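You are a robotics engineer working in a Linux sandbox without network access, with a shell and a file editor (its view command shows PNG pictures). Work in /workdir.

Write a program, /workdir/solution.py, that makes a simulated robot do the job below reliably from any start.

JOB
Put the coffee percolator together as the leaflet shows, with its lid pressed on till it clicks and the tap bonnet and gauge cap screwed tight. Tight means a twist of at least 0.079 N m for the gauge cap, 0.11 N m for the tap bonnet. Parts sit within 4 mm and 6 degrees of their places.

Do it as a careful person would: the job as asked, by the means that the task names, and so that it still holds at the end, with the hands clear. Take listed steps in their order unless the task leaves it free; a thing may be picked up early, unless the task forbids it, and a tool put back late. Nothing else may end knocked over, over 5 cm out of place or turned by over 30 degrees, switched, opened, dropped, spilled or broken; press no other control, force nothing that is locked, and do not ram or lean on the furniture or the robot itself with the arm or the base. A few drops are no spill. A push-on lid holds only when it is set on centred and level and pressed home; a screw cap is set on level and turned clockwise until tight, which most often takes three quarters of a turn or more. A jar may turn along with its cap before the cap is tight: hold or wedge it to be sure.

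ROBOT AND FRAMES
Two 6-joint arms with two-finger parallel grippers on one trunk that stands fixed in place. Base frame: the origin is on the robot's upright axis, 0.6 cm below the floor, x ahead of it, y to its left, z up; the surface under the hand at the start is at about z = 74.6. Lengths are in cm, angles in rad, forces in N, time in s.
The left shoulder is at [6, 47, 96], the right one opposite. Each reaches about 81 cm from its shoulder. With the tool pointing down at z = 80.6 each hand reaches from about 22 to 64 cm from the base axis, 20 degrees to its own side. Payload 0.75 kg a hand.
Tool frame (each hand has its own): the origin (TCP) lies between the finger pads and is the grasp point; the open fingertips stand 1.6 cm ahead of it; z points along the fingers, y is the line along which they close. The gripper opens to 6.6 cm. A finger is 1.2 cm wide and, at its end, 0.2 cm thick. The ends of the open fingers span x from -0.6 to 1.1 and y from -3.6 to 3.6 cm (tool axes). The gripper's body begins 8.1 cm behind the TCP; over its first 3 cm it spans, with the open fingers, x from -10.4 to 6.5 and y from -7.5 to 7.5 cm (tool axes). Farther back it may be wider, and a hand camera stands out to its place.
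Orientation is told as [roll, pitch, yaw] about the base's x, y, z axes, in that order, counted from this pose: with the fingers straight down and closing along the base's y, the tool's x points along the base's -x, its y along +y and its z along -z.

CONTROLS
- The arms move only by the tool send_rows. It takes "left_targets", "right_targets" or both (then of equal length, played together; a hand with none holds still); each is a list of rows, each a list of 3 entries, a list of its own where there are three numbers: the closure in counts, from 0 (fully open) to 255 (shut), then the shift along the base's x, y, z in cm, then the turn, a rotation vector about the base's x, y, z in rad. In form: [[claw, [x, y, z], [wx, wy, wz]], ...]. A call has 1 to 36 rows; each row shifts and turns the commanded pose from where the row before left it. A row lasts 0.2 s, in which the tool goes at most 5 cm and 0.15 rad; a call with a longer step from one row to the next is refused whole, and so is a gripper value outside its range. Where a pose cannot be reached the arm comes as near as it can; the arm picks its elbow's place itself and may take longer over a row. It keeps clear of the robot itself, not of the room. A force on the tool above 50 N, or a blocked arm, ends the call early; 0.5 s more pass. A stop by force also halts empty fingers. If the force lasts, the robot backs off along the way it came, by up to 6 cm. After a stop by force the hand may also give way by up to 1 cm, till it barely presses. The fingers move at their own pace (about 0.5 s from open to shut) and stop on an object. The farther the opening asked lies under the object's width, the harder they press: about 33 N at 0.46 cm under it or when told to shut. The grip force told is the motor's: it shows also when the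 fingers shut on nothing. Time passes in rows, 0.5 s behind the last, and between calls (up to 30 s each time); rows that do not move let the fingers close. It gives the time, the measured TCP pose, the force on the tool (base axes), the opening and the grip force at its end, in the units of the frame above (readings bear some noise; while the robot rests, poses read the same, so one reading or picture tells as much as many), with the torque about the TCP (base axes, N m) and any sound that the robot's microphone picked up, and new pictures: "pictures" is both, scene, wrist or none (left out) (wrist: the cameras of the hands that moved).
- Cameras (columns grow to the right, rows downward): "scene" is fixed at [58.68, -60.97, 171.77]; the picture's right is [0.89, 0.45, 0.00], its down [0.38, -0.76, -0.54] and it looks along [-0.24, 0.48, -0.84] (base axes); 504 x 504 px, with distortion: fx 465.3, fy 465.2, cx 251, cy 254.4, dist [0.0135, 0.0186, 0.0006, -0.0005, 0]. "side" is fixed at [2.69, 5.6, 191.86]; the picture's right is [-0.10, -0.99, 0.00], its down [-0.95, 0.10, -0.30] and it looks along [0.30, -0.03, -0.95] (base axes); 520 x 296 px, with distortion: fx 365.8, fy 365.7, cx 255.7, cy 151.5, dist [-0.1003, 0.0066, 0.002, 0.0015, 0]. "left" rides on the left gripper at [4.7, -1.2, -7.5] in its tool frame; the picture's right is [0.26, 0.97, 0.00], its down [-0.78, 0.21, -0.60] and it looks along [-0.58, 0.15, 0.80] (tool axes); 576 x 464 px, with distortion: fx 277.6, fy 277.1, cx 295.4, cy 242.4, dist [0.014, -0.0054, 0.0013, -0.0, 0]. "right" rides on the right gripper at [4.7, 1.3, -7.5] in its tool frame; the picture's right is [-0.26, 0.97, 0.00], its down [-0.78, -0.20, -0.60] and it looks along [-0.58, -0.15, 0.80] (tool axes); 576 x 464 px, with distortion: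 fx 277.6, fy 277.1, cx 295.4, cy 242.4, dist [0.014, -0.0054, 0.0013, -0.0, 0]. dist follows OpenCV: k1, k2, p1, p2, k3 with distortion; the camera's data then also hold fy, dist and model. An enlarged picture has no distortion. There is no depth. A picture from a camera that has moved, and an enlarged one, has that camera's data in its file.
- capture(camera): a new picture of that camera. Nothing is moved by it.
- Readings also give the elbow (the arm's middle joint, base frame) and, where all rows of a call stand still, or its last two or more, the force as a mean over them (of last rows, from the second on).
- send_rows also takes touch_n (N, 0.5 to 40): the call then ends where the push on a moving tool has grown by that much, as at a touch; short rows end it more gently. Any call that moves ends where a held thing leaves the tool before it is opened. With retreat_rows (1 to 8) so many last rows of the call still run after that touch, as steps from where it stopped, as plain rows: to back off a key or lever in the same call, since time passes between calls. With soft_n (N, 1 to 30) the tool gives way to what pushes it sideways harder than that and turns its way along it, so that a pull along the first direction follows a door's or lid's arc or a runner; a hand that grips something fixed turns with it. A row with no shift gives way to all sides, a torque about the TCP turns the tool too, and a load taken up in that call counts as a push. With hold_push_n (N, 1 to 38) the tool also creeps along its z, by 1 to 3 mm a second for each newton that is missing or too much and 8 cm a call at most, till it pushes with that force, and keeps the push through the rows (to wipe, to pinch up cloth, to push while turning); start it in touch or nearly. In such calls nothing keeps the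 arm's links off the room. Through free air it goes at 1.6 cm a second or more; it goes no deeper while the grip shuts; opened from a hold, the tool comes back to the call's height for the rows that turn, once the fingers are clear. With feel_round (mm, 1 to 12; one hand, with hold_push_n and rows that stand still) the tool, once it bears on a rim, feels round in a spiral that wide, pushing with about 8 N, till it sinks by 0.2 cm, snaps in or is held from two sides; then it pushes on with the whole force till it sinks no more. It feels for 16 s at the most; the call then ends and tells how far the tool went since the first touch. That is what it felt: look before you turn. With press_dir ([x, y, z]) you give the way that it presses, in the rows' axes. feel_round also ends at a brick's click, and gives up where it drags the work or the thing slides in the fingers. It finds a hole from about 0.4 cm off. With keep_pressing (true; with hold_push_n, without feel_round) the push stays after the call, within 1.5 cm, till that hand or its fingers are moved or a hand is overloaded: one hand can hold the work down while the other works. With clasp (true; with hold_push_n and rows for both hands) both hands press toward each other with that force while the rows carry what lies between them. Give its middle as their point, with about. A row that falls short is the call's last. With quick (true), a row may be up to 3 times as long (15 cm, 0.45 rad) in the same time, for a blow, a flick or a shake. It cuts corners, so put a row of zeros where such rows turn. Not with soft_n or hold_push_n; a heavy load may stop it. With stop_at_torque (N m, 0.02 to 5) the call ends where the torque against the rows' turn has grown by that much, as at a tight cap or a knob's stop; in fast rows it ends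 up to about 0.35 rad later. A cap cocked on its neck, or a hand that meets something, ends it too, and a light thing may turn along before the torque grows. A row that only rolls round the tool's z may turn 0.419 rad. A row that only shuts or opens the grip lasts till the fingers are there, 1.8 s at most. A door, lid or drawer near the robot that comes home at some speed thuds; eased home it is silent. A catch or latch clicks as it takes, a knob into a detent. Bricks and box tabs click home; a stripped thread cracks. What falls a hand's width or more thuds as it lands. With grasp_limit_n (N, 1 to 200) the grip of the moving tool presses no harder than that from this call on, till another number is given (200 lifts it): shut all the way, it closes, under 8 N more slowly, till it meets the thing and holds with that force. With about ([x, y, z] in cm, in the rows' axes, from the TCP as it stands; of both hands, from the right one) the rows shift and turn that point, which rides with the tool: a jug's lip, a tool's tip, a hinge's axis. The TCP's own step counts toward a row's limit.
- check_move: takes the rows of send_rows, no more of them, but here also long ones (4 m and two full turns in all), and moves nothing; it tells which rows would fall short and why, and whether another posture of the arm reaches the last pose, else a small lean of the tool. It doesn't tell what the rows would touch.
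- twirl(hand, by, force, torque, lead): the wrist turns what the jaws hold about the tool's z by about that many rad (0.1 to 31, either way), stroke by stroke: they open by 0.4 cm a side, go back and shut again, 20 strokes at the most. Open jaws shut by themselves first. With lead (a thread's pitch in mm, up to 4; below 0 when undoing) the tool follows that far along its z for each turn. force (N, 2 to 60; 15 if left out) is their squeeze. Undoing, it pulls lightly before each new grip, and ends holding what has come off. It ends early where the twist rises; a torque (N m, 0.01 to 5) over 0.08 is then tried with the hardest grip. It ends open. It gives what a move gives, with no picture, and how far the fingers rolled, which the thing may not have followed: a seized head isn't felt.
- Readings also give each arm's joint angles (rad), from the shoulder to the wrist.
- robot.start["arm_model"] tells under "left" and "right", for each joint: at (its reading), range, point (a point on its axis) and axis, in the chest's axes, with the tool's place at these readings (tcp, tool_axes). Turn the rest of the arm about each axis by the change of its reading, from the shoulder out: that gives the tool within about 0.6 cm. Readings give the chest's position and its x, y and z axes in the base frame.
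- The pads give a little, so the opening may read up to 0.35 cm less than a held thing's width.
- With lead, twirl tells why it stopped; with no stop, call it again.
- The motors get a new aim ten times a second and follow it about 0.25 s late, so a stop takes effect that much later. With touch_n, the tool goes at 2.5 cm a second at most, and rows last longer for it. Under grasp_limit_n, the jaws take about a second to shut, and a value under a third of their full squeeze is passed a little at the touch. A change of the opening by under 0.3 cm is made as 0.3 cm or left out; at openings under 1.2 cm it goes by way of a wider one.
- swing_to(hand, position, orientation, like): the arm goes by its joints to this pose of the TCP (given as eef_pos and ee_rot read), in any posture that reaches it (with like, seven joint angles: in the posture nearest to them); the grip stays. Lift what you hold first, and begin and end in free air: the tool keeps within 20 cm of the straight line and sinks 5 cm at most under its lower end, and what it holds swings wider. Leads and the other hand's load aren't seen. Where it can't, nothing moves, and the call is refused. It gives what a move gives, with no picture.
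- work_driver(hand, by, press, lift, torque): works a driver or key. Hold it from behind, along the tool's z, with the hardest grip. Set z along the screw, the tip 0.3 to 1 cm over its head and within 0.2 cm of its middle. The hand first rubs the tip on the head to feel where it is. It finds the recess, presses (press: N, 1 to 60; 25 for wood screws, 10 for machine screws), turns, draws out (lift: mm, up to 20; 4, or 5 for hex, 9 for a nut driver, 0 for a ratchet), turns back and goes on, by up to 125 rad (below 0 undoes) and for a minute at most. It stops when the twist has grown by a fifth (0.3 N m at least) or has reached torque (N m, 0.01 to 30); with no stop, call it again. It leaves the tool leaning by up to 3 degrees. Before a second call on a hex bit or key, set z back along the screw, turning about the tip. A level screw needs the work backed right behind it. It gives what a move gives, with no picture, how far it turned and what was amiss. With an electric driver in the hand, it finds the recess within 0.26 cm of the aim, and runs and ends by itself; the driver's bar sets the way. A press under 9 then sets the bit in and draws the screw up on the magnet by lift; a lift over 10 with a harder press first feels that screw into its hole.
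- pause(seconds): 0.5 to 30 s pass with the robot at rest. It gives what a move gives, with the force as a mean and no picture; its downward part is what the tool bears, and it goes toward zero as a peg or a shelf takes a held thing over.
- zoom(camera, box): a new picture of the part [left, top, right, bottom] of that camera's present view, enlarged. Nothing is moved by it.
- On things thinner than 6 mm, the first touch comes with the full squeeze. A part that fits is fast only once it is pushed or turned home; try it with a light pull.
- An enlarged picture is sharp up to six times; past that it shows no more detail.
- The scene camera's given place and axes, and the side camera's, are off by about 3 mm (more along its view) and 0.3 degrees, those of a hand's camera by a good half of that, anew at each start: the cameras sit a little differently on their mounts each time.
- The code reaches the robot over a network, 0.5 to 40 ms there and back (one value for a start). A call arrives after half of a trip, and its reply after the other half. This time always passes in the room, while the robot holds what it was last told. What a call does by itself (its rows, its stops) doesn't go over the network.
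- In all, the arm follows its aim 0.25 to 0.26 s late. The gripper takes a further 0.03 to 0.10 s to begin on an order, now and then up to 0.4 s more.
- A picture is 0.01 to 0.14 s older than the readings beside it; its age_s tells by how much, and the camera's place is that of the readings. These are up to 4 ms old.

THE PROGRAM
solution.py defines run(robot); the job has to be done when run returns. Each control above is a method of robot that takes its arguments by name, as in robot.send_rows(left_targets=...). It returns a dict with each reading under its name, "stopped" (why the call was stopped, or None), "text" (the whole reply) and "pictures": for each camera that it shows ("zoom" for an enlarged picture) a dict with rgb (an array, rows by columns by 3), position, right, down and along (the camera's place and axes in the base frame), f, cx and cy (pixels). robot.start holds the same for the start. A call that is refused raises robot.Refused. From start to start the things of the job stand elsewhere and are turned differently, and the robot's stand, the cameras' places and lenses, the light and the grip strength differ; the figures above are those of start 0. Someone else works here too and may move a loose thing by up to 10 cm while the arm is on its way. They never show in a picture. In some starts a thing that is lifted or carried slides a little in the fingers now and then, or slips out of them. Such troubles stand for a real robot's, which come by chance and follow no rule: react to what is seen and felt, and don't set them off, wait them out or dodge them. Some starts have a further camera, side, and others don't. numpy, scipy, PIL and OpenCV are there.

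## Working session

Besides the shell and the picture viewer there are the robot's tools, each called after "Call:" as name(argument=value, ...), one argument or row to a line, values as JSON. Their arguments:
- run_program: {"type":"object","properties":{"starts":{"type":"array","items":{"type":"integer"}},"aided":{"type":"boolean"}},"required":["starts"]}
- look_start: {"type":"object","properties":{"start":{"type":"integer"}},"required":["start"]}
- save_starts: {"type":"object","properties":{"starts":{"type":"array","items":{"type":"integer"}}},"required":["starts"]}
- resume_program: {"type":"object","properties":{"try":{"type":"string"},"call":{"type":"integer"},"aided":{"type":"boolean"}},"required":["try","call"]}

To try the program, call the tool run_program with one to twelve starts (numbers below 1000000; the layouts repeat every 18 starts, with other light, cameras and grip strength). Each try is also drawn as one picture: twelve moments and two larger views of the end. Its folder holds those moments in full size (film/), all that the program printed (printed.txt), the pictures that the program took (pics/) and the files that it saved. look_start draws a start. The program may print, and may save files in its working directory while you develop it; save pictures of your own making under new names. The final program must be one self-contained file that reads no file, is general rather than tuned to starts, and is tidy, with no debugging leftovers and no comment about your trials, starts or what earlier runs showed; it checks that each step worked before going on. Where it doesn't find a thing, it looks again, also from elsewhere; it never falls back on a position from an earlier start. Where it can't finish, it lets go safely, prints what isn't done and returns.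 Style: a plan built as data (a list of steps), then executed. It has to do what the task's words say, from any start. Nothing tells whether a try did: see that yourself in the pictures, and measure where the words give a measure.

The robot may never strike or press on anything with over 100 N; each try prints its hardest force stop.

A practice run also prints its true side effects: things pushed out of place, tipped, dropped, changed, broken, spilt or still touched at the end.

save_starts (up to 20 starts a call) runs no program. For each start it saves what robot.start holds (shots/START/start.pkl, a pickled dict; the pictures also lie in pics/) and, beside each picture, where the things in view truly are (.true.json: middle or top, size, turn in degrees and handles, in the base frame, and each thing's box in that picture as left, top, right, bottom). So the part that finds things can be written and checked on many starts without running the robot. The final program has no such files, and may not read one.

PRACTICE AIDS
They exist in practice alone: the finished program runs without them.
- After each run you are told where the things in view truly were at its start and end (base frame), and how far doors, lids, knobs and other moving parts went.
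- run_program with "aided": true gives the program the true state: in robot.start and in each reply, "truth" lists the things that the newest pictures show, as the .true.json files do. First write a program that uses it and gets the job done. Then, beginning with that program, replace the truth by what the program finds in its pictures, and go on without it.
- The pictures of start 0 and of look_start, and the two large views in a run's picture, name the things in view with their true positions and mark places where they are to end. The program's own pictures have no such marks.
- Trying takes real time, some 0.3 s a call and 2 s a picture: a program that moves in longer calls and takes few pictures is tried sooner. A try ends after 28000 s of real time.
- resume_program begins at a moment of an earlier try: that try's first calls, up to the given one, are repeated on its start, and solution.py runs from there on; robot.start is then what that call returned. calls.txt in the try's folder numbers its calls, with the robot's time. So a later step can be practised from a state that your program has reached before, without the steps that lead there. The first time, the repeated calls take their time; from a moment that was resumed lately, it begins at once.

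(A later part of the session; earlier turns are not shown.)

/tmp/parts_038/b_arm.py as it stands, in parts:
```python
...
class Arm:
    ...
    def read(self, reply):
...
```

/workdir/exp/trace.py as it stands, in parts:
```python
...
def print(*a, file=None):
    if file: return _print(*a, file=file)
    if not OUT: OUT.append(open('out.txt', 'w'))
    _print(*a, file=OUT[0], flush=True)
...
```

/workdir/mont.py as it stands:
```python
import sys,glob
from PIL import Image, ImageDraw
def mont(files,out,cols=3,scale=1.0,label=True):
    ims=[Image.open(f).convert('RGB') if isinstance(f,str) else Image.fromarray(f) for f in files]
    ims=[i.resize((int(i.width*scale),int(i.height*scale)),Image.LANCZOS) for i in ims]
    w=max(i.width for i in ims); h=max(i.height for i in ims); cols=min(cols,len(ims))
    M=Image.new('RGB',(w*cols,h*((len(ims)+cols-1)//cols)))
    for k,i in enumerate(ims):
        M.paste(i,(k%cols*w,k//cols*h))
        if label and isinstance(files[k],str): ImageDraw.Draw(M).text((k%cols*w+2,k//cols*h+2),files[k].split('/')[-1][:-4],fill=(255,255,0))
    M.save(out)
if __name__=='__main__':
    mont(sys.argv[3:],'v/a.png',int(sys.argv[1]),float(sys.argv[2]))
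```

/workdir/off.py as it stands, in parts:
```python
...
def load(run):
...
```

```bash
cd /workdir && cat > t13.py <<'E'
import pickle,sys,glob,re,numpy as np
def log(run):
    f=open(f'{run}/log.pkl','rb')
    while True:
        try: yield pickle.load(f)
        except EOFError: return
H={'gauge cap':1.05,'tap bonnet':2.55}
for nm in H:
  for run in sorted(glob.glob('runs/03[048]_*')):
    txt=open(run+'/out.txt').read().split('\n')
    ev={}
    for i,l in enumerate(txt):
        m=re.search(r'#(\d+) SUNK %s to ([\d.]+) aim ([\d.]+) off (.*)'%nm,l)
        if m and float(m[3])>5:
            hs=[re.search(r'urge (\w+).*in pot \[.*? ([\d.]+) *\] lag',x) for x in txt[i-7:i]]
            ev[int(m[1])]=(m[2],m[4],' '.join(('S' if h[1]=='stir' else '')+h[2] for h in hs if h))
    if not ev: continue
    last=None
    for n,(name,k,r) in enumerate(log(run)):
        T={t['name']:t for t in r.get('truth') or []}
        if nm in T and 'percolator pot' in T: last=(T[nm]['centre'][2]-H[nm]-T['percolator pot']['centre'][2]+10,T[nm]['tilt'])
        if n in ev: print(run[5:],nm[-3:],ev[n][0],'true %.2f t%d'%last,'|',ev[n][2])
E
python3 t13.py
```

```text
030_start4 cap 16.98 true 17.15 t0 | 17.89 17.74 17.37 17.3 17.28 S16.98 16.98
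030_start5 cap 18.45 true 18.45 t1 | 19.17 18.92 18.89 S18.62 18.64 S18.47 18.45
030_start5 cap 17.05 true 17.15 t0 | 17.76 17.4 17.39 S17.4 S17.06 17.05 17.05
030_start8 cap 17.35 true 17.45 t0 | 18.04 17.92 17.42 17.37 17.36 S17.36 S17.35
030_start9 cap 17.27 true 17.35 t6 | 18.18 18.08 S17.74 17.59 17.52 S17.28 17.27
034_start12 cap 17.06 true 17.15 t0 | 18.31 18.07 17.71 17.51 17.06 17.06 17.06
034_start13 cap 17.14 true 17.45 t1 | 18.27 18.13 17.82 17.48 17.16 17.13 17.14
034_start14 cap 17.29 true 17.35 t0 | 18.01 17.76 17.57 17.57 S17.38 17.38 S17.29
034_start15 cap 18.31 true 18.65 t2 | 18.95 18.88 S18.66 18.66 S18.47 18.31 18.31
034_start15 cap 17.13 true 17.45 t1 | 18.47 18.2 17.84 17.58 17.2 17.14 17.13
034_start16 cap 17.09 true 17.15 t0 | 18.41 18.13 17.82 17.51 17.43 17.1 17.09
034_start19 cap 17.75 true 17.75 t2 | S18.67 18.51 18.41 18.39 S18.13 17.83 17.75
034_start19 cap 17.18 true 17.15 t0 | 18.57 18.24 17.88 17.67 17.56 17.19 17.18
034_start24 cap 17.29 true 17.45 t1 | S18.1 18. 17.96 S17.72 17.49 17.28 17.29
034_start25 cap 17.99 true 18.15 t0 | 18.6 18.36 18.32 S18.15 18.16 S18. 17.99
034_start25 cap 17.02 true 17.15 t0 | 17.72 17.43 17.37 S17.37 S17.03 17.02 17.02
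038_start18 cap 17.11 true 17.55 t2 | 18.47 S17.9 17.87 17.55 17.4 17.21 17.11
038_start21 cap 17.81 true 18.15 t3 | 18.72 18.56 18.47 S18.02 17.91 17.83 17.81
038_start21 cap 17.04 true 17.45 t5 | 18.17 17.78 17.61 17.25 17.09 17.07 17.04
038_start22 cap 17.18 true 17.45 t0 | 18.29 17.82 17.62 17.16 17.16 17.16 17.18
038_start23 cap 17.64 true 17.75 t0 | 18.41 18.37 S18.06 17.82 17.82 S17.63 17.64
038_start23 cap 17.30 true 17.45 t1 | 18.15 17.9 17.46 17.33 17.32 S17.33 S17.3
038_start28 cap 17.97 true 17.95 t1 | 18.32 18.19 18.13 S18.07 18.05 S17.95 17.97
038_start28 cap 17.09 true 17.15 t0 | 18.35 18.18 18. 17.67 17.35 17.1 17.09
038_start29 cap 17.34 true 17.45 t1 | 18.02 17.79 17.44 17.34 17.34 S17.35 S17.34
038_start31 cap 17.33 true 17.45 t0 | 18.24 17.89 17.36 17.35 17.36 S17.32 S17.33
038_start34 cap 18.36 true 18.45 t1 | 18.93 18.75 18.72 S18.51 18.48 S18.36 18.36
038_start34 cap 17.05 true 17.15 t0 | 18.15 17.92 17.62 17.35 17.06 17.06 17.05
038_start35 cap 17.62 true 17.65 t1 | 18.46 S18.09 18.11 18.1 S17.65 17.65 17.62
038_start35 cap 17.18 true 17.25 t1 | 18.31 17.89 17.41 17.33 17.33 S17.18 17.18
038_start38 cap 16.95 true 17.15 t0 | 18.2 17.89 17.51 17.31 16.95 16.95 16.95
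030_start4 net 8.72 true 8.65 t0 | 9.45 9.13 8.81 8.71 8.7 S8.71 S8.72
030_start5 net 8.61 true 8.65 t0 | 9.05 9.02 9.01 S8.96 S8.63 8.62 8.61
030_start8 net 8.97 true 8.55 t0 | S9.68 9.56 9.45 9.32 9.27 S8.98 8.97
030_start8 net 8.58 true 8.15 t2 | 9.27 9.18 S8.84 8.85 8.84 S8.59 8.58
030_start9 net 10.33 true 10.25 t1 | 10.58 10.56 10.56 S10.45 10.4 S10.33 10.33
030_start9 net 8.62 true 8.55 t0 | 10.07 9.56 9.44 9.14 8.87 8.66 8.62
034_start12 net 8.69 true 8.95 t0 | 9.44 9.3 9.1 8.94 8.76 8.71 S8.69
034_start13 net 8.66 true 8.55 t0 | 9.93 9.59 9.33 9.14 8.8 8.69 8.66
034_start14 net 8.61 true 8.65 t0 | 9.41 9.24 9. 8.99 S8.61 8.61 8.61
034_start15 net 8.66 true 8.55 t0 | 9.91 9.58 9.26 9. 8.68 8.68 8.66
034_start16 net 8.53 true 8.65 t0 | 9.88 9.59 9.25 8.95 8.67 8.53 8.53
034_start19 net 8.71 true 8.65 t0 | 9.52 9.19 8.89 8.74 8.73 S8.72 S8.71
034_start24 net 8.62 true 8.55 t0 | 10.08 9.78 9.44 9.26 8.95 8.72 8.62
034_start25 net 8.61 true 8.55 t2 | 9.54 9.3 9.05 8.92 8.87 S8.69 8.61
038_start18 net 8.65 true 8.65 t0 | 9.95 9.63 9.39 9.14 8.82 8.66 8.65
038_start21 net 8.63 true 8.65 t0 | 9.89 9.59 9.32 9. 8.65 8.64 8.63
038_start22 net 10.04 true 10.05 t0 | 10.55 10.36 10.37 S10.19 10.14 S10.08 10.04
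038_start22 net 8.63 true 8.65 t0 | 9.93 9.62 9.27 9. 8.64 8.64 8.63
038_start23 net 8.40 true 8.55 t0 | 9.53 9.24 8.95 8.64 8.43 8.43 8.4
038_start28 net 8.49 true 8.45 t2 | 9.04 8.95 8.94 S8.7 8.7 S8.56 8.49
038_start29 net 8.67 true 8.65 t0 | 9.8 9.55 9.26 9.02 8.7 8.67 8.67
038_start31 net 8.55 true 8.55 t0 | 9.64 9.31 8.99 8.75 8.56 8.55 8.55
038_start34 net 8.63 true 8.65 t0 | 9.88 9.58 9.28 8.96 8.74 8.64 8.63
038_start35 net 8.54 true 8.55 t0 | 9.31 8.93 8.88 8.88 S8.82 S8.54 8.54
038_start38 net 8.49 true 8.55 t1 | 9.51 9.13 8.88 8.77 8.74 S8.58 8.49
```

```bash
cd /workdir && cat > t14.py <<'E'
import glob,re
for nm in ('gauge cap','tap bonnet'):
  for run in sorted(glob.glob('runs/03[048]_*')):
    txt=open(run+'/out.txt').read().split('\n')
    for i,l in enumerate(txt):
        m=re.search(r'#(\d+) SUNK %s to ([\d.]+) aim ([\d.]+) off (.*)'%nm,l)
        if m and float(m[3])>5 and ('genexpr' in txt[i+1] or 'torque' in txt[i+1]):
            o=[]
            for x in txt[i+1:i+80]:
                h=re.search(r'urge <gen.*in pot \[ *(.*?) *\] lag \[.* (\S+) *\]',x)
                if h: o.append('('+' '.join(h[1].split())+' lag '+h[2]+')')
                h=re.search(r'fit regrip .* share (\S+)',x)
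                if h: o=o[:1]+o[-1:]+[h[1]]; break
            print(run[5:],nm[-3:],m[2],*o)
E
python3 t14.py
```

```text
030_start4 cap 16.98 (11.99 -0.08 16.87 lag -0.05) (12.18 0.32 16.86 lag -0.04) (12.18 -0.09 16.8 lag 0.05) (12.34 0.36 16.75 lag 0.1) (12.52 -0.04 16.66 lag 0.11) (12.59 0.36 16.63 lag 0.14) (12.55 -0. 16.55 lag 0.05) (12.5 -0.07 16.53 lag 0.) (12.5 -0.11 16.53 lag -0.)
030_start5 cap 17.05 (11.78 0.03 16.95 lag -1.06) (12.08 0.18 16.85 lag -0.96) (11.91 0.03 16.87 lag 0.07) (12.05 0.11 16.81 lag 0.12) (11.98 -0.02 16.7 lag 0.09) (12.11 -0.07 16.66 lag 0.13) (12.07 -0.04 16.55 lag 0.02) (12.11 -0.11 16.55 lag 0.) (12.12 -0.1 16.55 lag 0.) (12.12 -0.1 16.55 lag -0.)
030_start8 cap 17.35 (11.95 -0.16 16.93 lag -0.82) (11.95 -0.09 16.86 lag -0.74) (11.99 -0.07 16.88 lag -1.01) (11.89 -0.02 16.81 lag -0.94) (11.91 -0.04 16.74 lag -1.02) (12. 0.07 16.64 lag -0.92) (11.87 -0.17 16.58 lag -0.48) (11.61 -0.42 16.52 lag 0.) (11.63 -0.45 16.53 lag -0.) (11.63 -0.47 16.53 lag -0.) (11.6 -0.58 16.54 lag -0.01) (11.6 -0.65 16.53 lag -0.) (11.6 -0.73 16.53 lag -0.)
030_start9 cap 17.27 (12.21 0.14 17.05 lag -0.7) (11.98 0.04 16.97 lag -0.64) (12.21 0.11 16.9 lag 0.1) (12.26 0.64 16.98 lag 0.02) (12.35 -0.06 16.73 lag -0.82) (12.39 0.06 16.64 lag -0.73) (12.34 -0.17 16.55 lag -0.77) (12.51 0.1 16.47 lag -0.7) (12.57 -0.36 16.54 lag 0.) (12.57 -0.36 16.54 lag -0.) (12.58 -0.46 16.54 lag -0.)
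034_start12 cap 17.06 (11.86 0.02 16.93 lag -1.12) (12.05 0.09 16.85 lag -1.03) (11.91 -0. 16.82 lag -0.82) (12.16 0.12 16.73 lag -0.72) (12.12 0.09 16.69 lag -0.66) (12.39 0.21 16.59 lag -0.57) (12.56 0.02 16.53 lag 0.12) (12.59 -0.11 16.52 lag 0.) (12.6 -0.1 16.52 lag -0.) (12.59 -0.25 16.5 lag 0.02) (12.56 -0.36 16.52 lag 0.) (12.55 -0.42 16.52 lag 0.)
034_start13 cap 17.14 (12.37 0.3 17.14 lag -0.27) (12.49 -0.05 17.44 lag -0.57) (12. -0.1 16.8 lag 0.17) (12.32 -0.46 16.75 lag 0.21) (12.19 0.04 16.77 lag 0.09) (12.49 -0.34 16.71 lag 0.15) (11.97 -0.04 16.92 lag -0.39) (11.84 0.27 16.92 lag 0.32) (12.13 -0.23 16.91 lag 0.32) (12.04 -0.03 16.68 lag 0.04) (12.25 -0.44 16.61 lag 0.11) (11.71 -0.47 16.55 lag 0.) (11.71 -0.47 16.55 lag -0.) (11.71 -0.46 16.55 lag -0.) (11.71 -0.46 16.55 lag 0.) (11.69 -0.52 16.53 lag 0.02)
034_start14 cap 17.29 (11.99 0.26 17.05 lag 0.09) (12.32 0.46 16.98 lag 0.16) (12.11 -0.03 16.87 lag 0.09) (12.91 0.2 16.84 lag 0.11) (12.79 0.01 16.7 lag -0.8) (12.81 0.02 16.64 lag -0.74) (12.74 -0.03 16.68 lag 0.06) (13.08 0.2 16.65 lag 0.) (13.08 0.2 16.64 lag 0.01) (13.07 0.23 16.64 lag 0.01) (13.07 0.2 16.64 lag 0.01) (13.07 0.24 16.64 lag 0.) (13.07 0.21 16.64 lag 0.01) (13.07 0.17 16.64 lag 0.) (13.08 0.16 16.65 lag -0.) (13.07 0.19 16.65 lag -0.01) (13.09 0.19 16.66 lag -0.01) (13.1 0.16 16.65 lag -0.) (13.1 0.12 16.66 lag -0.02)
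034_start15 cap 17.13 (11.44 0.26 17.18 lag -1.34) (11.96 0.38 17.16 lag -1.32) (11.96 -0.02 16.9 lag -0.7) (12.01 -0.34 16.88 lag -0.68) (12.05 0.03 16.77 lag -0.71) (12.07 -0.08 16.7 lag -0.64) (11.86 0.02 16.63 lag 0.01) (12.57 0.65 16.59 lag 0.04) (12.44 0.06 16.57 lag 0.04) (13.03 0.57 16.53 lag 0.08) (12.93 0.21 16.53 lag 0.08) (13.08 0.03 16.51 lag 0.) (13.09 0.03 16.51 lag 0.) (13.09 0.03 16.51 lag -0.) (13.07 -0.01 16.51 lag -0.)
034_start16 cap 17.09 (12.14 0.01 17.02 lag -0.98) (12.01 -0.09 16.92 lag -0.88) (12.12 0.07 16.85 lag -0.61) (11.95 0.06 16.78 lag -0.54) (12.04 0.04 16.74 lag -0.56) (12.01 -0.02 16.64 lag -0.47) (12.12 0. 16.63 lag -0.48) (12.07 -0.07 16.6 lag 0.) (12.07 -0.08 16.6 lag 0.) (12.07 -0.08 16.6 lag 0.) (12.08 -0.12 16.6 lag -0.)
034_start19 cap 17.18 (12.07 -0.02 17.05 lag -0.93) (11.98 0. 16.95 lag -0.83) (11.94 0.02 16.9 lag 0.08) (12.22 -0.18 16.89 lag 0.09) (12.21 -0.02 16.65 lag -0.65) (12.16 0. 16.6 lag -0.61) (12.17 0.02 16.6 lag -0.68) (12.2 0.04 16.53 lag 0.) (12.19 0.04 16.53 lag 0.) (12.19 0.04 16.53 lag 0.) (12.19 0.05 16.53 lag -0.)
034_start24 cap 17.29 (12.01 0.03 16.91 lag 0.1) (12.2 -0.47 16.85 lag 0.16) (12.23 -0.12 16.96 lag 0.04) (12.38 -0.43 16.9 lag 0.09) (12.38 0.1 16.74 lag 0.09) (12.59 -0.21 16.68 lag 0.14) (12.59 -0.12 16.59 lag 0.11) (12.69 -0.65 16.52 lag 0.) (12.69 -0.66 16.52 lag 0.)
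034_start25 cap 17.02 (11.98 0.1 16.94 lag -1.07) (12.13 0.14 16.84 lag -0.97) (11.98 0.05 16.7 lag -0.94) (12.28 0.15 16.63 lag -0.87) (12.02 0.05 16.62 lag -1.02) (12.18 0.12 16.51 lag -0.91) (12.04 0.03 16.52 lag -0.9) (12.01 -0.18 16.48 lag 0.) (12.01 -0.18 16.48 lag -0.) (12. -0.18 16.48 lag 0.) (12. -0.17 16.49 lag -0.)
038_start18 cap 17.11 (11.59 0.38 17.01 lag -0.91) (12.25 0.11 16.69 lag -0.59) 0.35
038_start21 cap 17.04 (12.11 0.03 16.63 lag -0.6) (12.03 -0.05 16.54 lag -0.52) 0.33
038_start22 cap 17.18 (11.68 -0.08 17.21 lag -0.25) (11.81 0.2 17.22 lag -0.26) 0.24
038_start23 cap 17.30 (11.78 0.13 16.91 lag -0.64) (12.22 0.28 16.84 lag -0.58) 0.33
038_start28 cap 17.09 (12.02 0.01 17. lag -1.09) (12. 0.01 16.91 lag -0.99) 0.35
038_start29 cap 17.34 (11.94 -0.13 17. lag 0.11) (12.04 0.63 17.08 lag 0.03) 0.37
038_start31 cap 17.33 (12.22 0.38 17.4 lag -0.31) (12.48 0.13 17.68 lag -0.59) 0.17
038_start34 cap 17.05 (11.76 -0.04 16.96 lag -1.12) (11.95 0.05 16.86 lag -1.02) 0.36
038_start35 cap 17.18 (12.07 0.07 16.96 lag 0.13) (12.24 0.25 16.89 lag 0.19) 0.37
038_start38 cap 16.95 (12.03 0.06 16.85 lag -0.89) (12.07 0.02 16.8 lag -0.84) 0.35
030_start4 net 8.72 (17.53 -0.45 8.64 lag -0.99) (17.43 -0.52 8.58 lag -0.93) (17.49 0.1 8.38 lag -0.99) (17.46 -0.13 8.33 lag -0.66) (17.44 -0.02 8.24 lag -0.65) (17.38 -0.17 8.12 lag -0.94) (17.51 -0.27 8.1 lag 0.) (17.52 -0.26 8.1 lag -0.) (17.51 -0.42 8.11 lag -0.02)
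030_start5 net 8.61 (17.5 0.12 8.56 lag -1.04) (17.52 0.03 8.49 lag -0.96) (17.5 -0.01 8.45 lag 0.) (17.5 -0.02 8.45 lag -0.) (17.5 -0.01 8.46 lag -0.01) (17.51 0.01 8.45 lag -0.) (17.51 0. 8.45 lag -0.) (17.5 -0.01 8.45 lag -0.) (17.5 -0.01 8.45 lag -0.) (17.51 -0. 8.45 lag -0.) (17.51 -0. 8.45 lag -0.) (17.52 0. 8.45 lag 0.) (17.52 -0. 8.45 lag 0.) (17.52 0.01 8.45 lag 0.) (17.52 0.02 8.45 lag 0.) (17.52 0.02 8.45 lag 0.) (17.52 0.02 8.45 lag 0.) (17.53 0.02 8.45 lag 0.) (17.53 0.02 8.45 lag 0.) (17.52 0.02 8.45 lag -0.) (17.53 0.02 8.45 lag 0.) (17.54 0.03 8.45 lag 0.) (17.53 0.03 8.45 lag 0.) (17.71 -0.01 8.39 lag -0.56) (17.7 0.05 8.24 lag -0.53) (17.46 0.01 8.27 lag 0.) (17.47 0.01 8.27 lag 0.) (17.46 0.02 8.27 lag 0.) (17.47 0.03 8.27 lag 0.) (17.47 0.02 8.27 lag 0.) (17.46 0.03 8.27 lag -0.) (17.46 0.04 8.27 lag -0.) (17.47 0.04 8.27 lag -0.) (17.47 0.04 8.27 lag -0.) (17.47 0.04 8.27 lag -0.) (17.47 0.04 8.28 lag -0.) (17.49 0.05 8.27 lag 0.) (17.49 0.05 8.27 lag 0.) (17.49 0.05 8.27 lag 0.) (17.49 0.05 8.27 lag 0.) (17.49 0.07 8.27 lag 0.) (17.49 0.06 8.26 lag 0.01) (17.5 0.07 8.26 lag 0.01) (17.49 0.07 8.27 lag 0.01) (17.49 0.07 8.26 lag 0.01) (17.49 0.07 8.26 lag 0.01) (17.68 0. 8.19 lag -0.94)
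030_start8 net 8.58 (17.59 -0.09 8.58 lag 0.) (17.55 -0.06 8.6 lag -0.02) (17.58 -0.12 8.6 lag -0.02) (17.6 -0.08 8.61 lag -0.03) (17.59 -0.09 8.66 lag -0.08) (17.62 -0.01 8.66 lag -0.08) (17.63 -0.08 8.66 lag -0.08) (17.63 -0.07 8.66 lag -0.08) (17.63 -0.06 8.66 lag -0.08) (17.59 -0.01 8.74 lag -0.16) (17.55 0. 8.86 lag -0.28) (17.55 0.01 8.87 lag -0.29) (17.56 0.01 8.87 lag -0.29) (17.55 0.03 8.88 lag -0.3) (17.51 0.05 8.92 lag -0.34) (17.49 0.12 8.93 lag -0.35) (17.49 0.11 8.94 lag -0.36) (17.5 0.1 8.94 lag -0.36) (17.5 0.1 8.94 lag -0.35) (17.51 0.1 8.94 lag -0.36) (17.51 0.09 8.94 lag -0.36) (17.52 -0.43 8.42 lag -0.89) (17.52 -0.69 8.4 lag -0.86) (17.59 -0.52 8.32 lag -0.87) (17.67 -0.2 8.25 lag -0.83) (17.46 -0.19 8.69 lag -0.19) (17.77 -0.33 8.1 lag -0.88) (17.7 -0.14 8.05 lag 0.) (17.71 -0.16 8.06 lag -0.) (17.71 -0.19 8.06 lag -0.) (17.71 -0.17 8.06 lag -0.) (17.72 -0.19 8.06 lag -0.) (17.7 -0.19 8.06 lag -0.) (17.69 -0.24 8.06 lag -0.) (17.67 -0.28 8.06 lag -0.)
030_start9 net 8.62 (17.62 -0.46 8.51 lag -0.93) (17.55 -0.12 8.46 lag -0.88) (17.66 0.13 8.1 lag -0.63) (17.56 0.41 8.54 lag 0.1) (17.87 0.33 8.3 lag 0.06) (18.16 0.63 8.31 lag 0.) (18.23 -0.62 8.03 lag 0.) (18.22 -0.68 8.04 lag -0.) (18.25 -0.76 8.06 lag -0.02)
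034_start12 net 8.69 (17.81 0.13 8.33 lag -0.44) (17.78 -0.06 8.28 lag -0.39) (17.57 -0.12 8.36 lag -0.77) (17.63 -0.02 8.36 lag 0.17) (17.8 -0.08 8.27 lag 0.08) (17.99 0.1 8.21 lag 0.1) (18.42 -0.42 8.13 lag 0.) (18.44 -0.42 8.13 lag -0.) (18.43 -0.42 8.13 lag -0.) (18.44 -0.42 8.13 lag -0.) (18.44 -0.43 8.13 lag -0.) (18.45 -0.43 8.13 lag -0.) (18.49 -0.44 8.14 lag -0.01) (18.46 -0.48 8.14 lag -0.01)
034_start13 net 8.66 (17.59 -0.31 8.64 lag -1.32) (17.33 0.07 8.54 lag -1.23) (17.39 0.52 8.38 lag -0.59) (17.45 0.25 8.26 lag -0.94) (17.44 0.11 8.07 lag -0.79) (17.37 0.05 8.09 lag -0.92) (17.53 -0.11 8.09 lag 0.) (17.53 -0.11 8.09 lag 0.) (17.53 -0.1 8.09 lag 0.) (17.53 -0.11 8.09 lag -0.) (17.53 -0.11 8.09 lag -0.) (17.55 -0.1 8.09 lag -0.)
034_start14 net 8.61 (17.43 -0.08 8.56 lag -1.08) (17.36 -0.07 8.45 lag -0.98) (17.41 0.06 8.4 lag -0.94) (17.5 -0.12 8.27 lag -0.5) (17.61 0.19 8.36 lag 0.21) (17.72 -0.13 8.16 lag -0.97) (17.71 -0.03 8.12 lag 0.) (17.73 -0.02 8.12 lag 0.) (17.72 -0.02 8.12 lag 0.) (17.73 -0.01 8.12 lag 0.) (17.73 0. 8.12 lag -0.) (17.72 0.01 8.12 lag -0.) (17.73 0. 8.12 lag -0.) (17.73 0.01 8.12 lag -0.) (17.73 0.01 8.12 lag -0.) (17.72 0. 8.12 lag -0.) (17.74 -0. 8.12 lag 0.) (17.74 -0.03 8.12 lag -0.)
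034_start15 net 8.66 (17.55 0.01 8.61 lag -1.1) (17.47 -0.1 8.56 lag -1.06) (17.65 0.22 8.45 lag 0.07) (17.73 0.09 8.39 lag 0.) (17.74 0.09 8.39 lag 0.) (17.75 0.09 8.39 lag 0.) (17.74 0.1 8.39 lag -0.) (17.75 0.1 8.39 lag 0.) (17.74 0.1 8.39 lag -0.) (17.74 0.11 8.4 lag -0.) (17.74 0.1 8.39 lag -0.) (17.75 0.12 8.39 lag 0.01) (17.74 0.11 8.4 lag -0.) (17.74 0.12 8.39 lag 0.01) (17.74 0.12 8.39 lag 0.01) (17.75 0.13 8.39 lag 0.01) (17.75 0.13 8.39 lag 0.01) (17.75 0.14 8.39 lag 0.01) (17.74 0.13 8.39 lag 0.01) (17.75 0.14 8.39 lag 0.01) (17.74 0.13 8.39 lag 0.01) (17.75 0.14 8.39 lag 0.01) (17.74 0.15 8.39 lag 0.01) (17.74 0.15 8.39 lag 0.01) (17.72 -0.03 8.27 lag 0.1) (17.89 0.17 8.23 lag 0.14) (18.02 -0.42 8.04 lag 0.) (18. -0.43 8.05 lag -0.01) (17.97 -0.41 8.09 lag -0.05) (17.95 -0.39 8.11 lag -0.07) (17.93 -0.4 8.13 lag -0.09) (17.92 -0.39 8.14 lag -0.1) (17.9 -0.39 8.15 lag -0.1) (17.89 -0.39 8.16 lag -0.11) (17.88 -0.39 8.16 lag -0.12) (17.89 -0.4 8.16 lag -0.11) (17.89 -0.4 8.15 lag -0.1) (17.88 -0.41 8.16 lag -0.12) (17.88 -0.41 8.16 lag -0.12) (17.87 -0.42 8.16 lag -0.12) (17.86 -0.41 8.16 lag -0.12) (17.86 -0.42 8.16 lag -0.12) (17.86 -0.42 8.16 lag -0.12) (17.85 -0.42 8.16 lag -0.12) (17.86 -0.41 8.16 lag -0.12) (17.85 -0.41 8.16 lag -0.12) (17.85 -0.4 8.16 lag -0.12) (17.97 0.01 8.12 lag 0.) (17.99 0.01 8.12 lag 0.) (17.98 -0. 8.12 lag 0.) (17.98 0.01 8.13 lag -0.)
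034_start16 net 8.53 (17.7 0.05 8.41 lag -1.02) (17.77 -0.04 8.37 lag 0.) (17.76 -0.05 8.37 lag 0.) (17.75 -0.06 8.38 lag -0.01) (17.75 -0.06 8.38 lag -0.01) (17.76 -0.07 8.38 lag -0.01) (17.76 -0.08 8.38 lag -0.01) (17.75 -0.08 8.38 lag -0.01) (17.75 -0.09 8.39 lag -0.02) (17.74 -0.09 8.39 lag -0.02) (17.74 -0.09 8.4 lag -0.03) (17.75 -0.13 8.41 lag -0.04) (17.74 -0.12 8.41 lag -0.04) (17.74 -0.13 8.42 lag -0.05) (17.74 -0.13 8.42 lag -0.05) (17.73 -0.13 8.42 lag -0.05) (17.72 -0.13 8.42 lag -0.05) (17.71 -0.13 8.42 lag -0.05) (17.7 -0.13 8.42 lag -0.05) (17.71 -0.14 8.43 lag -0.06) (17.71 -0.14 8.43 lag -0.06) (17.7 -0.17 8.45 lag -0.08) (17.56 -0. 8.45 lag 0.) (17.56 0. 8.45 lag -0.) (17.57 -0. 8.44 lag 0.) (17.58 -0.01 8.45 lag 0.) (17.57 -0.02 8.44 lag 0.) (17.57 -0.01 8.45 lag 0.) (17.58 -0.01 8.44 lag 0.) (17.59 -0.01 8.43 lag 0.01) (17.59 -0.01 8.44 lag 0.01) (17.59 -0.01 8.43 lag 0.01) (17.6 -0.01 8.46 lag -0.01) (17.6 -0.01 8.46 lag -0.01) (17.6 -0.01 8.46 lag -0.01) (17.6 -0.01 8.46 lag -0.01) (17.6 -0.02 8.46 lag -0.01) (17.62 -0.1 8.42 lag 0.03) (17.62 -0.1 8.42 lag 0.03) (17.62 -0.1 8.42 lag 0.03) (17.63 -0.11 8.42 lag 0.03) (17.63 -0.09 8.42 lag 0.03) (17.63 -0.09 8.42 lag 0.03) (17.67 -0.02 8.41 lag 0.) (17.67 -0.03 8.42 lag -0.) (17.67 -0.03 8.41 lag -0.) (17.68 -0.03 8.41 lag -0.) (17.67 -0.03 8.41 lag -0.) (17.68 -0.03 8.4 lag 0.01) (17.68 -0.02 8.4 lag 0.01) (17.67 -0.03 8.4 lag 0.01) (17.67 -0.03 8.4 lag 0.02) (17.68 -0.04 8.4 lag 0.01) (17.67 -0.03 8.41 lag 0.01) (17.68 -0.04 8.4 lag 0.01) (17.69 -0.03 8.41 lag 0.01) (17.69 -0.02 8.41 lag 0.01) (17.68 -0.03 8.41 lag 0.01) (17.69 -0.02 8.41 lag 0.01) (17.68 -0.02 8.41 lag 0.01) (17.7 -0.04 8.41 lag 0.01) (17.69 -0.04 8.4 lag 0.02) (17.69 -0.08 8.42 lag -0.) (17.69 -0.09 8.41 lag 0.01)
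034_start19 net 8.71 (17.25 0.12 8.62 lag -0.95) (17.55 0.28 8.45 lag -0.78) (17.59 0.16 8.37 lag -0.78) (17.64 0.24 8.3 lag -0.81) (17.67 0.26 8.24 lag -0.86) (17.56 0.17 8.1 lag -0.79) (17.37 0.2 8.09 lag 0.) (17.37 0.2 8.09 lag -0.)
034_start24 net 8.62 (17.55 0.29 8.54 lag -1.05) (17.46 -0.01 8.47 lag -0.99) (17.48 -0.09 8.41 lag -0.98) (17.57 -0.05 8.31 lag -1.) (17.53 -0.06 8.16 lag -0.98) (17.69 -0.04 8.18 lag -1.07) (17.71 0.09 8.12 lag 0.) (17.71 0.1 8.12 lag 0.)
034_start25 net 8.61 (17.67 -0.1 8.55 lag -1.04) (17.5 -0.13 8.49 lag -0.98) (17.53 0.03 8.39 lag -0.8) (17.5 -0.1 8.29 lag -0.82) (17.57 -0.15 8.29 lag -0.85) (17.53 -0.05 8.16 lag -0.49) (17.55 -0.11 8.14 lag 0.) (17.56 -0.1 8.15 lag -0.) (17.57 -0.1 8.15 lag -0.01) (17.57 -0.1 8.15 lag -0.01) (17.57 -0.09 8.15 lag -0.01) (17.56 -0.09 8.15 lag -0.01) (17.57 -0.1 8.15 lag -0.01) (17.58 -0.1 8.14 lag 0.) (17.59 -0.14 8.14 lag 0.)
038_start18 net 8.65 (17.7 0. 8.58 lag -0.98) (17.58 0.04 8.5 lag -0.89) 0.28
038_start21 net 8.63 (17.71 0.02 8.61 lag -1.08) (17.54 -0.12 8.52 lag -1.) 0.34
038_start22 net 8.63 (17.62 0.1 8.57 lag -1.23) (17.53 0.05 8.54 lag -1.2) 0.38
038_start23 net 8.40 (17.33 0.45 8.32 lag -1.09) (17.46 0.32 8.15 lag -0.91) 0.33
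038_start28 net 8.49 (17.65 -0.15 8.43 lag -0.95) (17.59 -0.23 8.39 lag -0.91) 0.30
038_start29 net 8.67 (17.67 -0.23 8.53 lag -1.13) (17.58 -0.38 8.49 lag -1.1) 0.33
038_start31 net 8.55 (17.62 0.37 8.34 lag -1.13) (17.57 0.27 8.35 lag -1.14) 0.33
038_start34 net 8.63 (17.5 -0.08 8.53 lag -1.03) (17.41 -0.19 8.48 lag -0.98) 0.39
038_start35 net 8.54 (17.54 0.04 8.45 lag -1.17) (17.54 0.17 8.41 lag -1.13) 0.38
038_start38 net 8.49 (17.55 0.03 8.36 lag -0.75) (17.56 0.04 8.3 lag -0.69) 0.29
```

```bash
cd /workdir && for r in runs/03[48]_*; do [ -f $r/out.txt ] && echo "${r#runs/} $(sed -n '/step 9/,/SUNK gauge cap to 1[6-9]/p' $r/out.txt | grep -E 'load at|hold .* gauge cap' | tail -3 | sed -E 's/.*load at//; s/axis.*//; s/.*opening ([0-9.]+).*/\1/' | tr -s ' ' | tr '\n' ' ') $(grep 'SUNK gauge cap to 1[6-9]' $r/out.txt | tail -1 | cut -d' ' -f3,8)"; done; ls runs/038_start21/fit_6*cap* runs/038_start22/fit_7*cap* | head -30 | tr '\n' ' '
```

```text
034_start12 2.57  [-0.02 -0.01 1.43]   [-0.04 -0.03 1.48]   #804 17.06
034_start13 2.58  [ 0.03 -0.04 1.36]   [-0.06 -0.06 1.59]   #866 17.14
034_start14 2.58  [-0.02 -0.01 1.29]   [-0.02 -0.01 1.3 ]   #659 17.29
034_start15 2.52  [-0.11 -0.01 1.13]   [-0.26 -0.04 1.41]   #674 17.13
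034_start16 2.57  [ 0.01 -0.02 1.4 ]   [-0.02 -0.02 1.43]   #1195 17.09
034_start17  
034_start19 2.55  [ 0.1 -0.01 1.19]   [ 0.1 -0.01 1.19]   #695 17.18
034_start20  
034_start24 2.58  [ 0.02 -0.04 1.26]   [ 0.01 -0.06 1.26]   #675 17.29
034_start25 2.57  [-0.12 -0.03 1.26]   [-0.12 -0.03 1.26]   #676 17.02
038_start18 2.57  [ 0.04 -0.04 1.29]   [-0.17 -0.06 1.63]   #584 17.11
038_start21 2.52  [-0.01 -0.04 1.3 ]   [-0.13 -0.02 1.6 ]   #664 17.04
038_start22 2.58  [-0.02 -0.04 1.53]   [-0.02 -0.05 1.53]   #745 17.18
038_start23 2.58  [-0.07 -0.02 1.33]   [-0.06 -0.02 1.32]   #609 17.30
038_start28 2.52  [ 0.07 -0. 1.25]   [0.08 0. 1.27]   #690 17.09
038_start29 2.54  [-0.05 -0.03 1.22]   [-0.06 -0.03 1.24]   #618 17.34
038_start31 2.58  [-0.02 -0.01 1.18]   [-0.03 -0.01 1.21]   #630 17.33
038_start34 2.59  [ 0.04 -0.02 1.4 ]   [ 0.02 -0.04 1.44]   #749 17.05
038_start35 2.52  [ 0.07 -0.01 1.35]   [ 0.05 -0.04 1.36]   #600 17.18
038_start38 2.60  [-0.09 -0.04 1.54]   [-0.1 -0.06 1.56]   #551 16.95
runs/038_start21/fit_620_cap.jpg runs/038_start21/fit_623_cap.jpg runs/038_start21/fit_626_cap.jpg runs/038_start21/fit_629_cap.jpg runs/038_start21/fit_632_cap.jpg runs/038_start21/fit_648_cap.jpg runs/038_start21/fit_650_cap.jpg runs/038_start21/fit_671_cap.jpg runs/038_start21/fit_682_cap.jpg runs/038_start21/fit_692_cap.jpg runs/038_start22/fit_720_cap.jpg runs/038_start22/fit_722_cap.jpg runs/038_start22/fit_724_cap.jpg runs/038_start22/fit_727_cap.jpg runs/038_start22/fit_731_cap.jpg runs/038_start22/fit_752_cap.jpg runs/038_start22/fit_769_cap.jpg runs/038_start22/fit_780_cap.jpg runs/038_start22/fit_790_cap.jpg 
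```

```bash
cd /workdir && grep -E "#(629|632|648) (fit|load)" runs/038_start21/out.txt | cut -c1-140; grep -E "check_load gauge cap" runs/038_start18/out.txt runs/038_start22/out.txt | cut -c1-160; python3 mont.py 3 1 runs/038_start21/fit_{629,632,648}_cap.jpg $(ls runs/038_start18/fit_5[67]*_cap.jpg | tail -2) runs/038_start22/fit_731_cap.jpg
```

```text
    #629 fit check_load gauge cap share 0.29 n 48 d [ 0.07  0.06 -0.02] turn [ 0.34 -0.14  0.  ]
    #629 fit check_load gauge cap share 0.34 n 50 d [0.07 0.12 0.05] turn [ 6.86 -4.42  0.06]
  #629 load at [-0.01 -0.04  1.3 ] axis [ 0.01  0.   -1.  ]
    #632 fit check_load gauge cap share 0.31 n 48 d [-0.01 -0.02 -0.  ] turn [ 0.1  -0.13  0.  ]
    #632 fit check_load gauge cap share 0.37 n 51 d [-0.07 -0.03 -0.31] turn [ 0.88 -3.02  0.04]
  #632 load at [-0.13 -0.02  1.6 ] axis [-0.05 -0.   -1.  ]
    #648 fit check_load gauge cap share 0.32 n 50 d [-0.07 -0.01  0.02] turn [-0.2   0.92 -0.  ]
    #648 fit check_load gauge cap share 0.38 n 50 d [-0.11 -0.01  0.01] turn [-0.34  1.8  -0.01]
  #648 load at [-0.18 -0.05  1.61] axis [-0.02  0.   -1.  ]
runs/038_start18/out.txt:    #565 fit check_load gauge cap share 0.35 n 49 d [ 0.    0.06 -0.01] turn [-0.3  -0.15  0.  ]
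runs/038_start18/out.txt:    #565 fit check_load gauge cap share 0.34 n 50 d [ 0.    0.06 -0.02] turn [-0.43 -0.51  0.01]
runs/038_start18/out.txt:    #568 fit check_load gauge cap share 0.31 n 50 d [-0.04 -0.01 -0.  ] turn [ 0.05 -0.2   0.  ]
runs/038_start18/out.txt:    #568 fit check_load gauge cap share 0.37 n 53 d [-0.15 -0.1  -0.33] turn [ 0.4  -1.    0.01]
runs/038_start22/out.txt:    #727 fit check_load gauge cap share 0.27 n 51 d [ 0.01 -0.02  0.01] turn [ 0.15 -0.06  0.  ]
runs/038_start22/out.txt:    #727 fit check_load gauge cap share 0.36 n 51 d [ 0.04  0.02 -0.13] turn [-0.21 -0.06  0.  ]
runs/038_start22/out.txt:    #731 fit check_load gauge cap share 0.35 n 51 d [0.01 0.03 0.01] turn [ 0.19 -0.15  0.  ]
runs/038_start22/out.txt:    #731 fit check_load gauge cap share 0.34 n 51 d [0.02 0.03 0.02] turn [ 0.21 -0.24  0.  ]
```

View /workdir/v/a.png

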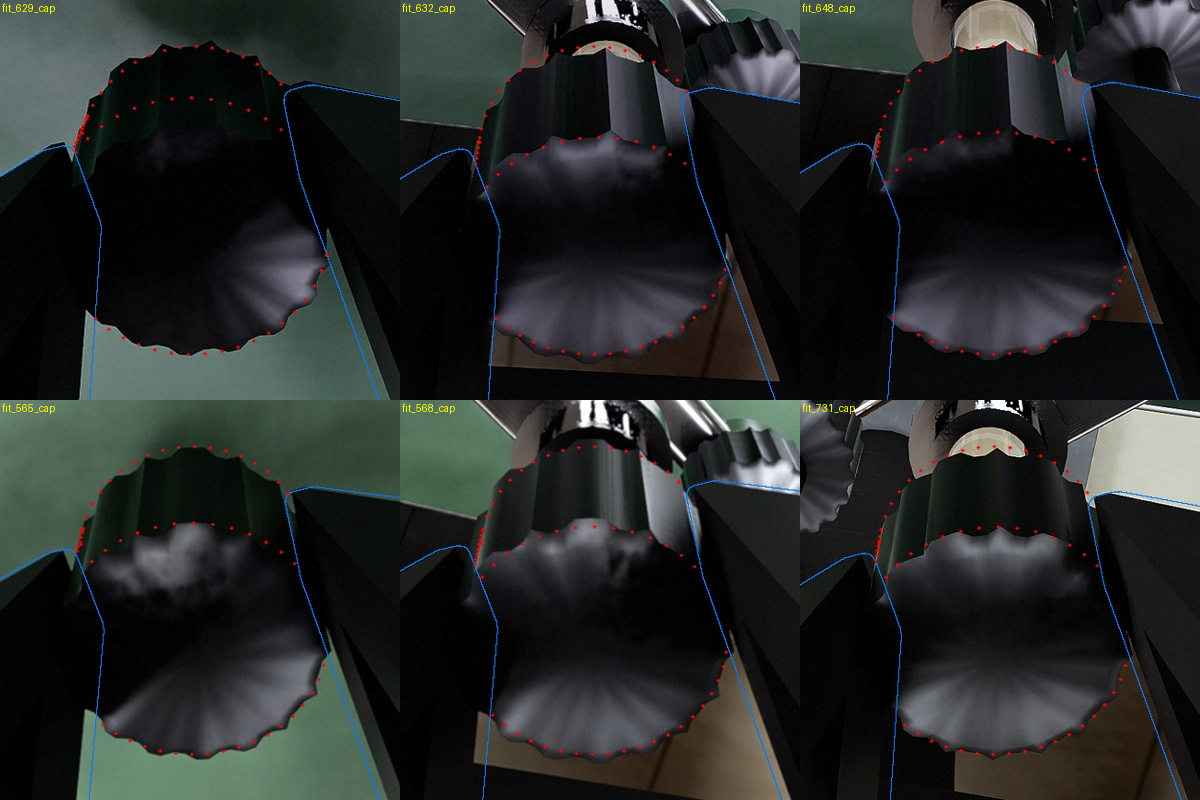

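```bash
cd /workdir && cat off.py | head -50; sed -n 1,75p parts/d_shapes.py
```

```text
import glob,sys
import os
os.system("rm -f v/a.png")
from mont import mont
for f in sorted(glob.glob('/workdir/parts/*.py'))+['/workdir/exp/dev.py']: exec(compile(open(f).read(),f,'exec'))
def load(run):
    L=log_of(run); S=L[0][2]; arms=[Arm(s,S) for s in SIDES]; V=[]; T={}
    for n,(name,k,r) in enumerate(L):
        if 'left_eef_pos' in r:
            for a in arms: a.read(r)
        for a in arms:
            key='zoom' if name=='zoom' and k['camera']==a.side else a.side
            if key in r['pictures']: V.append(View(a,r['pictures'][key])); V[-1].n=n
        for t in r.get('truth',[]): T.setdefault(t['name']+('' if t['name']!='leaflet' else 'LR'[t['centre'][1]<0]),t)
    return arms,V,T
def calibrated(run,upto=1e9):
    f=f'v/c_{run}_{upto}.pkl'; arms,V,T=load(run)
    if os.path.exists(f):
        for a,d in zip(arms,pickle.load(open(f,'rb'))): a.__dict__.update(d)
    else:
        print('met',calibrate(arms,[v for v in V if 0<v.n<upto and abs(v.centre[0]-V[0].centre[0])<.01])); pickle.dump([a.__dict__ for a in arms],open(f,'wb'))
    for v in V: v.place()
    return arms,V,T
def show_cal(arms):
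    for a in arms: print(a.side,a.offsets/DEG,'mount',a.mount[:3,3],rotvec(a.mount[:3,:3]@a.told_mount[:3,:3].T)/DEG,'foot',carry(a.foot,a.shoulder[None])[0]-a.shoulder,rotvec(a.foot[:3,:3])/DEG)
def dims(make,d,pose,views,leeway,sd=.3,reaches=(.2,.15,.12,.1,.08,.06,.05,.04,.03,.02,.02,.015,.015),others=(),fixed=()):
    keys=[k for k in d if k not in fixed]; d=dict(d); th=lambda dd,p:Thing(Shape('x',make(**dd)),p)
    g=globals(); mc=g['mark_count']; g['mark_count']=lambda l:40
    for reach in reaches:
        t=th(d,pose); pivot,moves=leeway.moves(t); J=[];r=[];c=[]
        for s in sightings(t,views,others,pivot,moves):
            w=max(reach*s.scale,.8); o,cl=s.nearest_edges(w); fl=[(s.view.project(th({**d,k:d[k]+1e-6},pose).outline(s.view.eye)[0][s.seen])[0]-s.pixels)*1e6*sd for k in keys]
            J.append(np.sum(np.concatenate([s.flow,fl])*s.normals,-1)/w); r.append(o/w); c.append(cl*s.weights)
        J=np.concatenate(J,1);r=np.concatenate(r);c=np.concatenate(c); x=np.zeros(len(J))
        for _ in range(4):
            w=c/(1+(r-x@J)**2)**2; H=J*w@J.T+np.eye(len(J)); x=np.linalg.solve(H,J@(w*r))
        pose=moved(t,pivot,x[:len(moves)]@moves).pose
        for k,v in zip(keys,x[len(moves):]): d[k]+=v*sd
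    e=np.sqrt(np.diag(np.linalg.inv(H)))[len(moves):]*sd
    print('share %.2f'%(w.sum()/len(w)),pose[:3,3],' '.join(f'{k}={d[k]:.3f}'+'?'*int(s>.04) for k,s in zip(keys,e))); g['mark_count']=mc
    return th(d,pose)
import io
def state(run,n):
    G=globals()
    class U_(pickle.Unpickler):
        def persistent_load(s,k): return None if k=='@robot' else G[k]
    return U_(open(f'runs/{run}/state_{n}.pkl','rb')).load()
def views_of(run,shop,base=0):
    L=log_of(run); V={}
    for a in shop.arms: a.load=None


# --------------------------------------------------------------------------- shapes

FAR = 6.0


def line_marks(start, end, count):
    """Points along a line, each with the line's direction."""
    shares = (np.arange(count)[:, None] + 0.5) / count
    return np.stack([start + shares * (end - start), np.tile(unit(end - start), (count, 1))], 1)


def mark_count(length):
    return max(2, int(min(length / 0.12, 40 + length)))


@dataclass(frozen=True)
class Round:
    """A solid of revolution with an upright axis at x: a rod, a tube with a bore, or a cone.

    Its edges that show in pictures are among: top, bottom, sides, inner top, j for inner bottom.
    Fine ones show only to an eye within sight.
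    """
    radius: float
    low: float
    high: float
    bore: float = 0.0
    taper: float = 0.0
    x: float = 0.0
    edges: str = "tbsi"
    sight: float = math.inf

    def distance(self, points):
        r, z = np.hypot(points[..., 0] - self.x, points[..., 1]), points[..., 2]
        slope = self.taper / (self.high - self.low)
        mantle = (r - self.radius + slope * (z - self.low)) / math.hypot(1, slope)
        radial = r - self.radius + min(self.taper, 0)
        if self.bore:
            radial = np.maximum(radial, self.bore - r)
        axial = np.maximum(self.low - z, z - self.high)
        return np.maximum(mantle, np.where((radial > 0) & (axial > 0), np.hypot(radial, axial), np.maximum(radial, axial)))

    def points(self, gap=1.0):
        circle = heading(np.linspace(0, math.tau, max(8, int(math.tau * self.radius / gap)), endpoint=False))
        return np.concatenate([circle * (self.radius - share * self.taper) + [self.x, 0, self.low + share * (self.high - self.low)]
                               for share in np.linspace(0, 1, 2 + int((self.high - self.low) / gap))])

    def outline(self, eye):
        """Points on the edges as seen from the eye, each with the edge's direction."""
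        marks = [np.zeros((0, 2, 3))]
        foot, top = np.array([[self.x, 0, self.low], [self.x, 0, self.high]])
        for name, centre, radius in (("t", top, self.radius - self.taper), ("b", foot, self.radius),
                                     ("i", top, self.bore), ("j", foot, self.bore)):
            if name in self.edges and radius and norm(eye - centre) < self.sight:
                out = heading(np.linspace(0, math.tau, mark_count(math.tau * radius), endpoint=False))
                marks.append(np.stack([centre + radius * out, out[:, [1, 0, 2]] * [-1, 1, 0]], 1))
        radius_at_eye = self.radius - self.taper * (eye[2] - self.low) / (self.high - self.low)
        away = norm((eye - foot)[:2])
        if "s" in self.edges and abs(radius_at_eye) < away:
            for out in heading(bearing(eye - foot) + np.array([1, -1]) * math.acos(radius_at_eye / away)):
                marks.append(line_marks(foot + self.radius * out, top + (self.radius - self.taper) * out,
                                        mark_count(self.high - self.low)))
        return np.concatenate(marks)

    def hides(self, eye, points, shrink):
        """Whether the solid stands between the eye and each point."""
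        eye, rays = eye - [self.x, 0, 0], points - eye
        ends = (np.array([[self.low + shrink], [self.high - shrink]]) - eye[2]) / (rays[:, 2] + 1e-9)
        first, last = np.maximum(ends.min(0), 0), np.minimum(ends.max(0), 1)
        slope = self.taper / (self.high - self.low)
        radius, growth = self.radius - shrink * math.hypot(1, slope) - slope * (eye[2] - self.low), -slope * rays[:, 2]
        deepest = (radius * growth - rays[:, :2] @ eye[:2]) / (np.sum(rays[:, :2] ** 2, 1) - growth ** 2 + 1e-9)
        shares = np.array([first, last, np.clip(deepest, first, last)])
        r = np.hypot(eye[0] + shares * rays[:, 0], eye[1] + shares * rays[:, 1])
```

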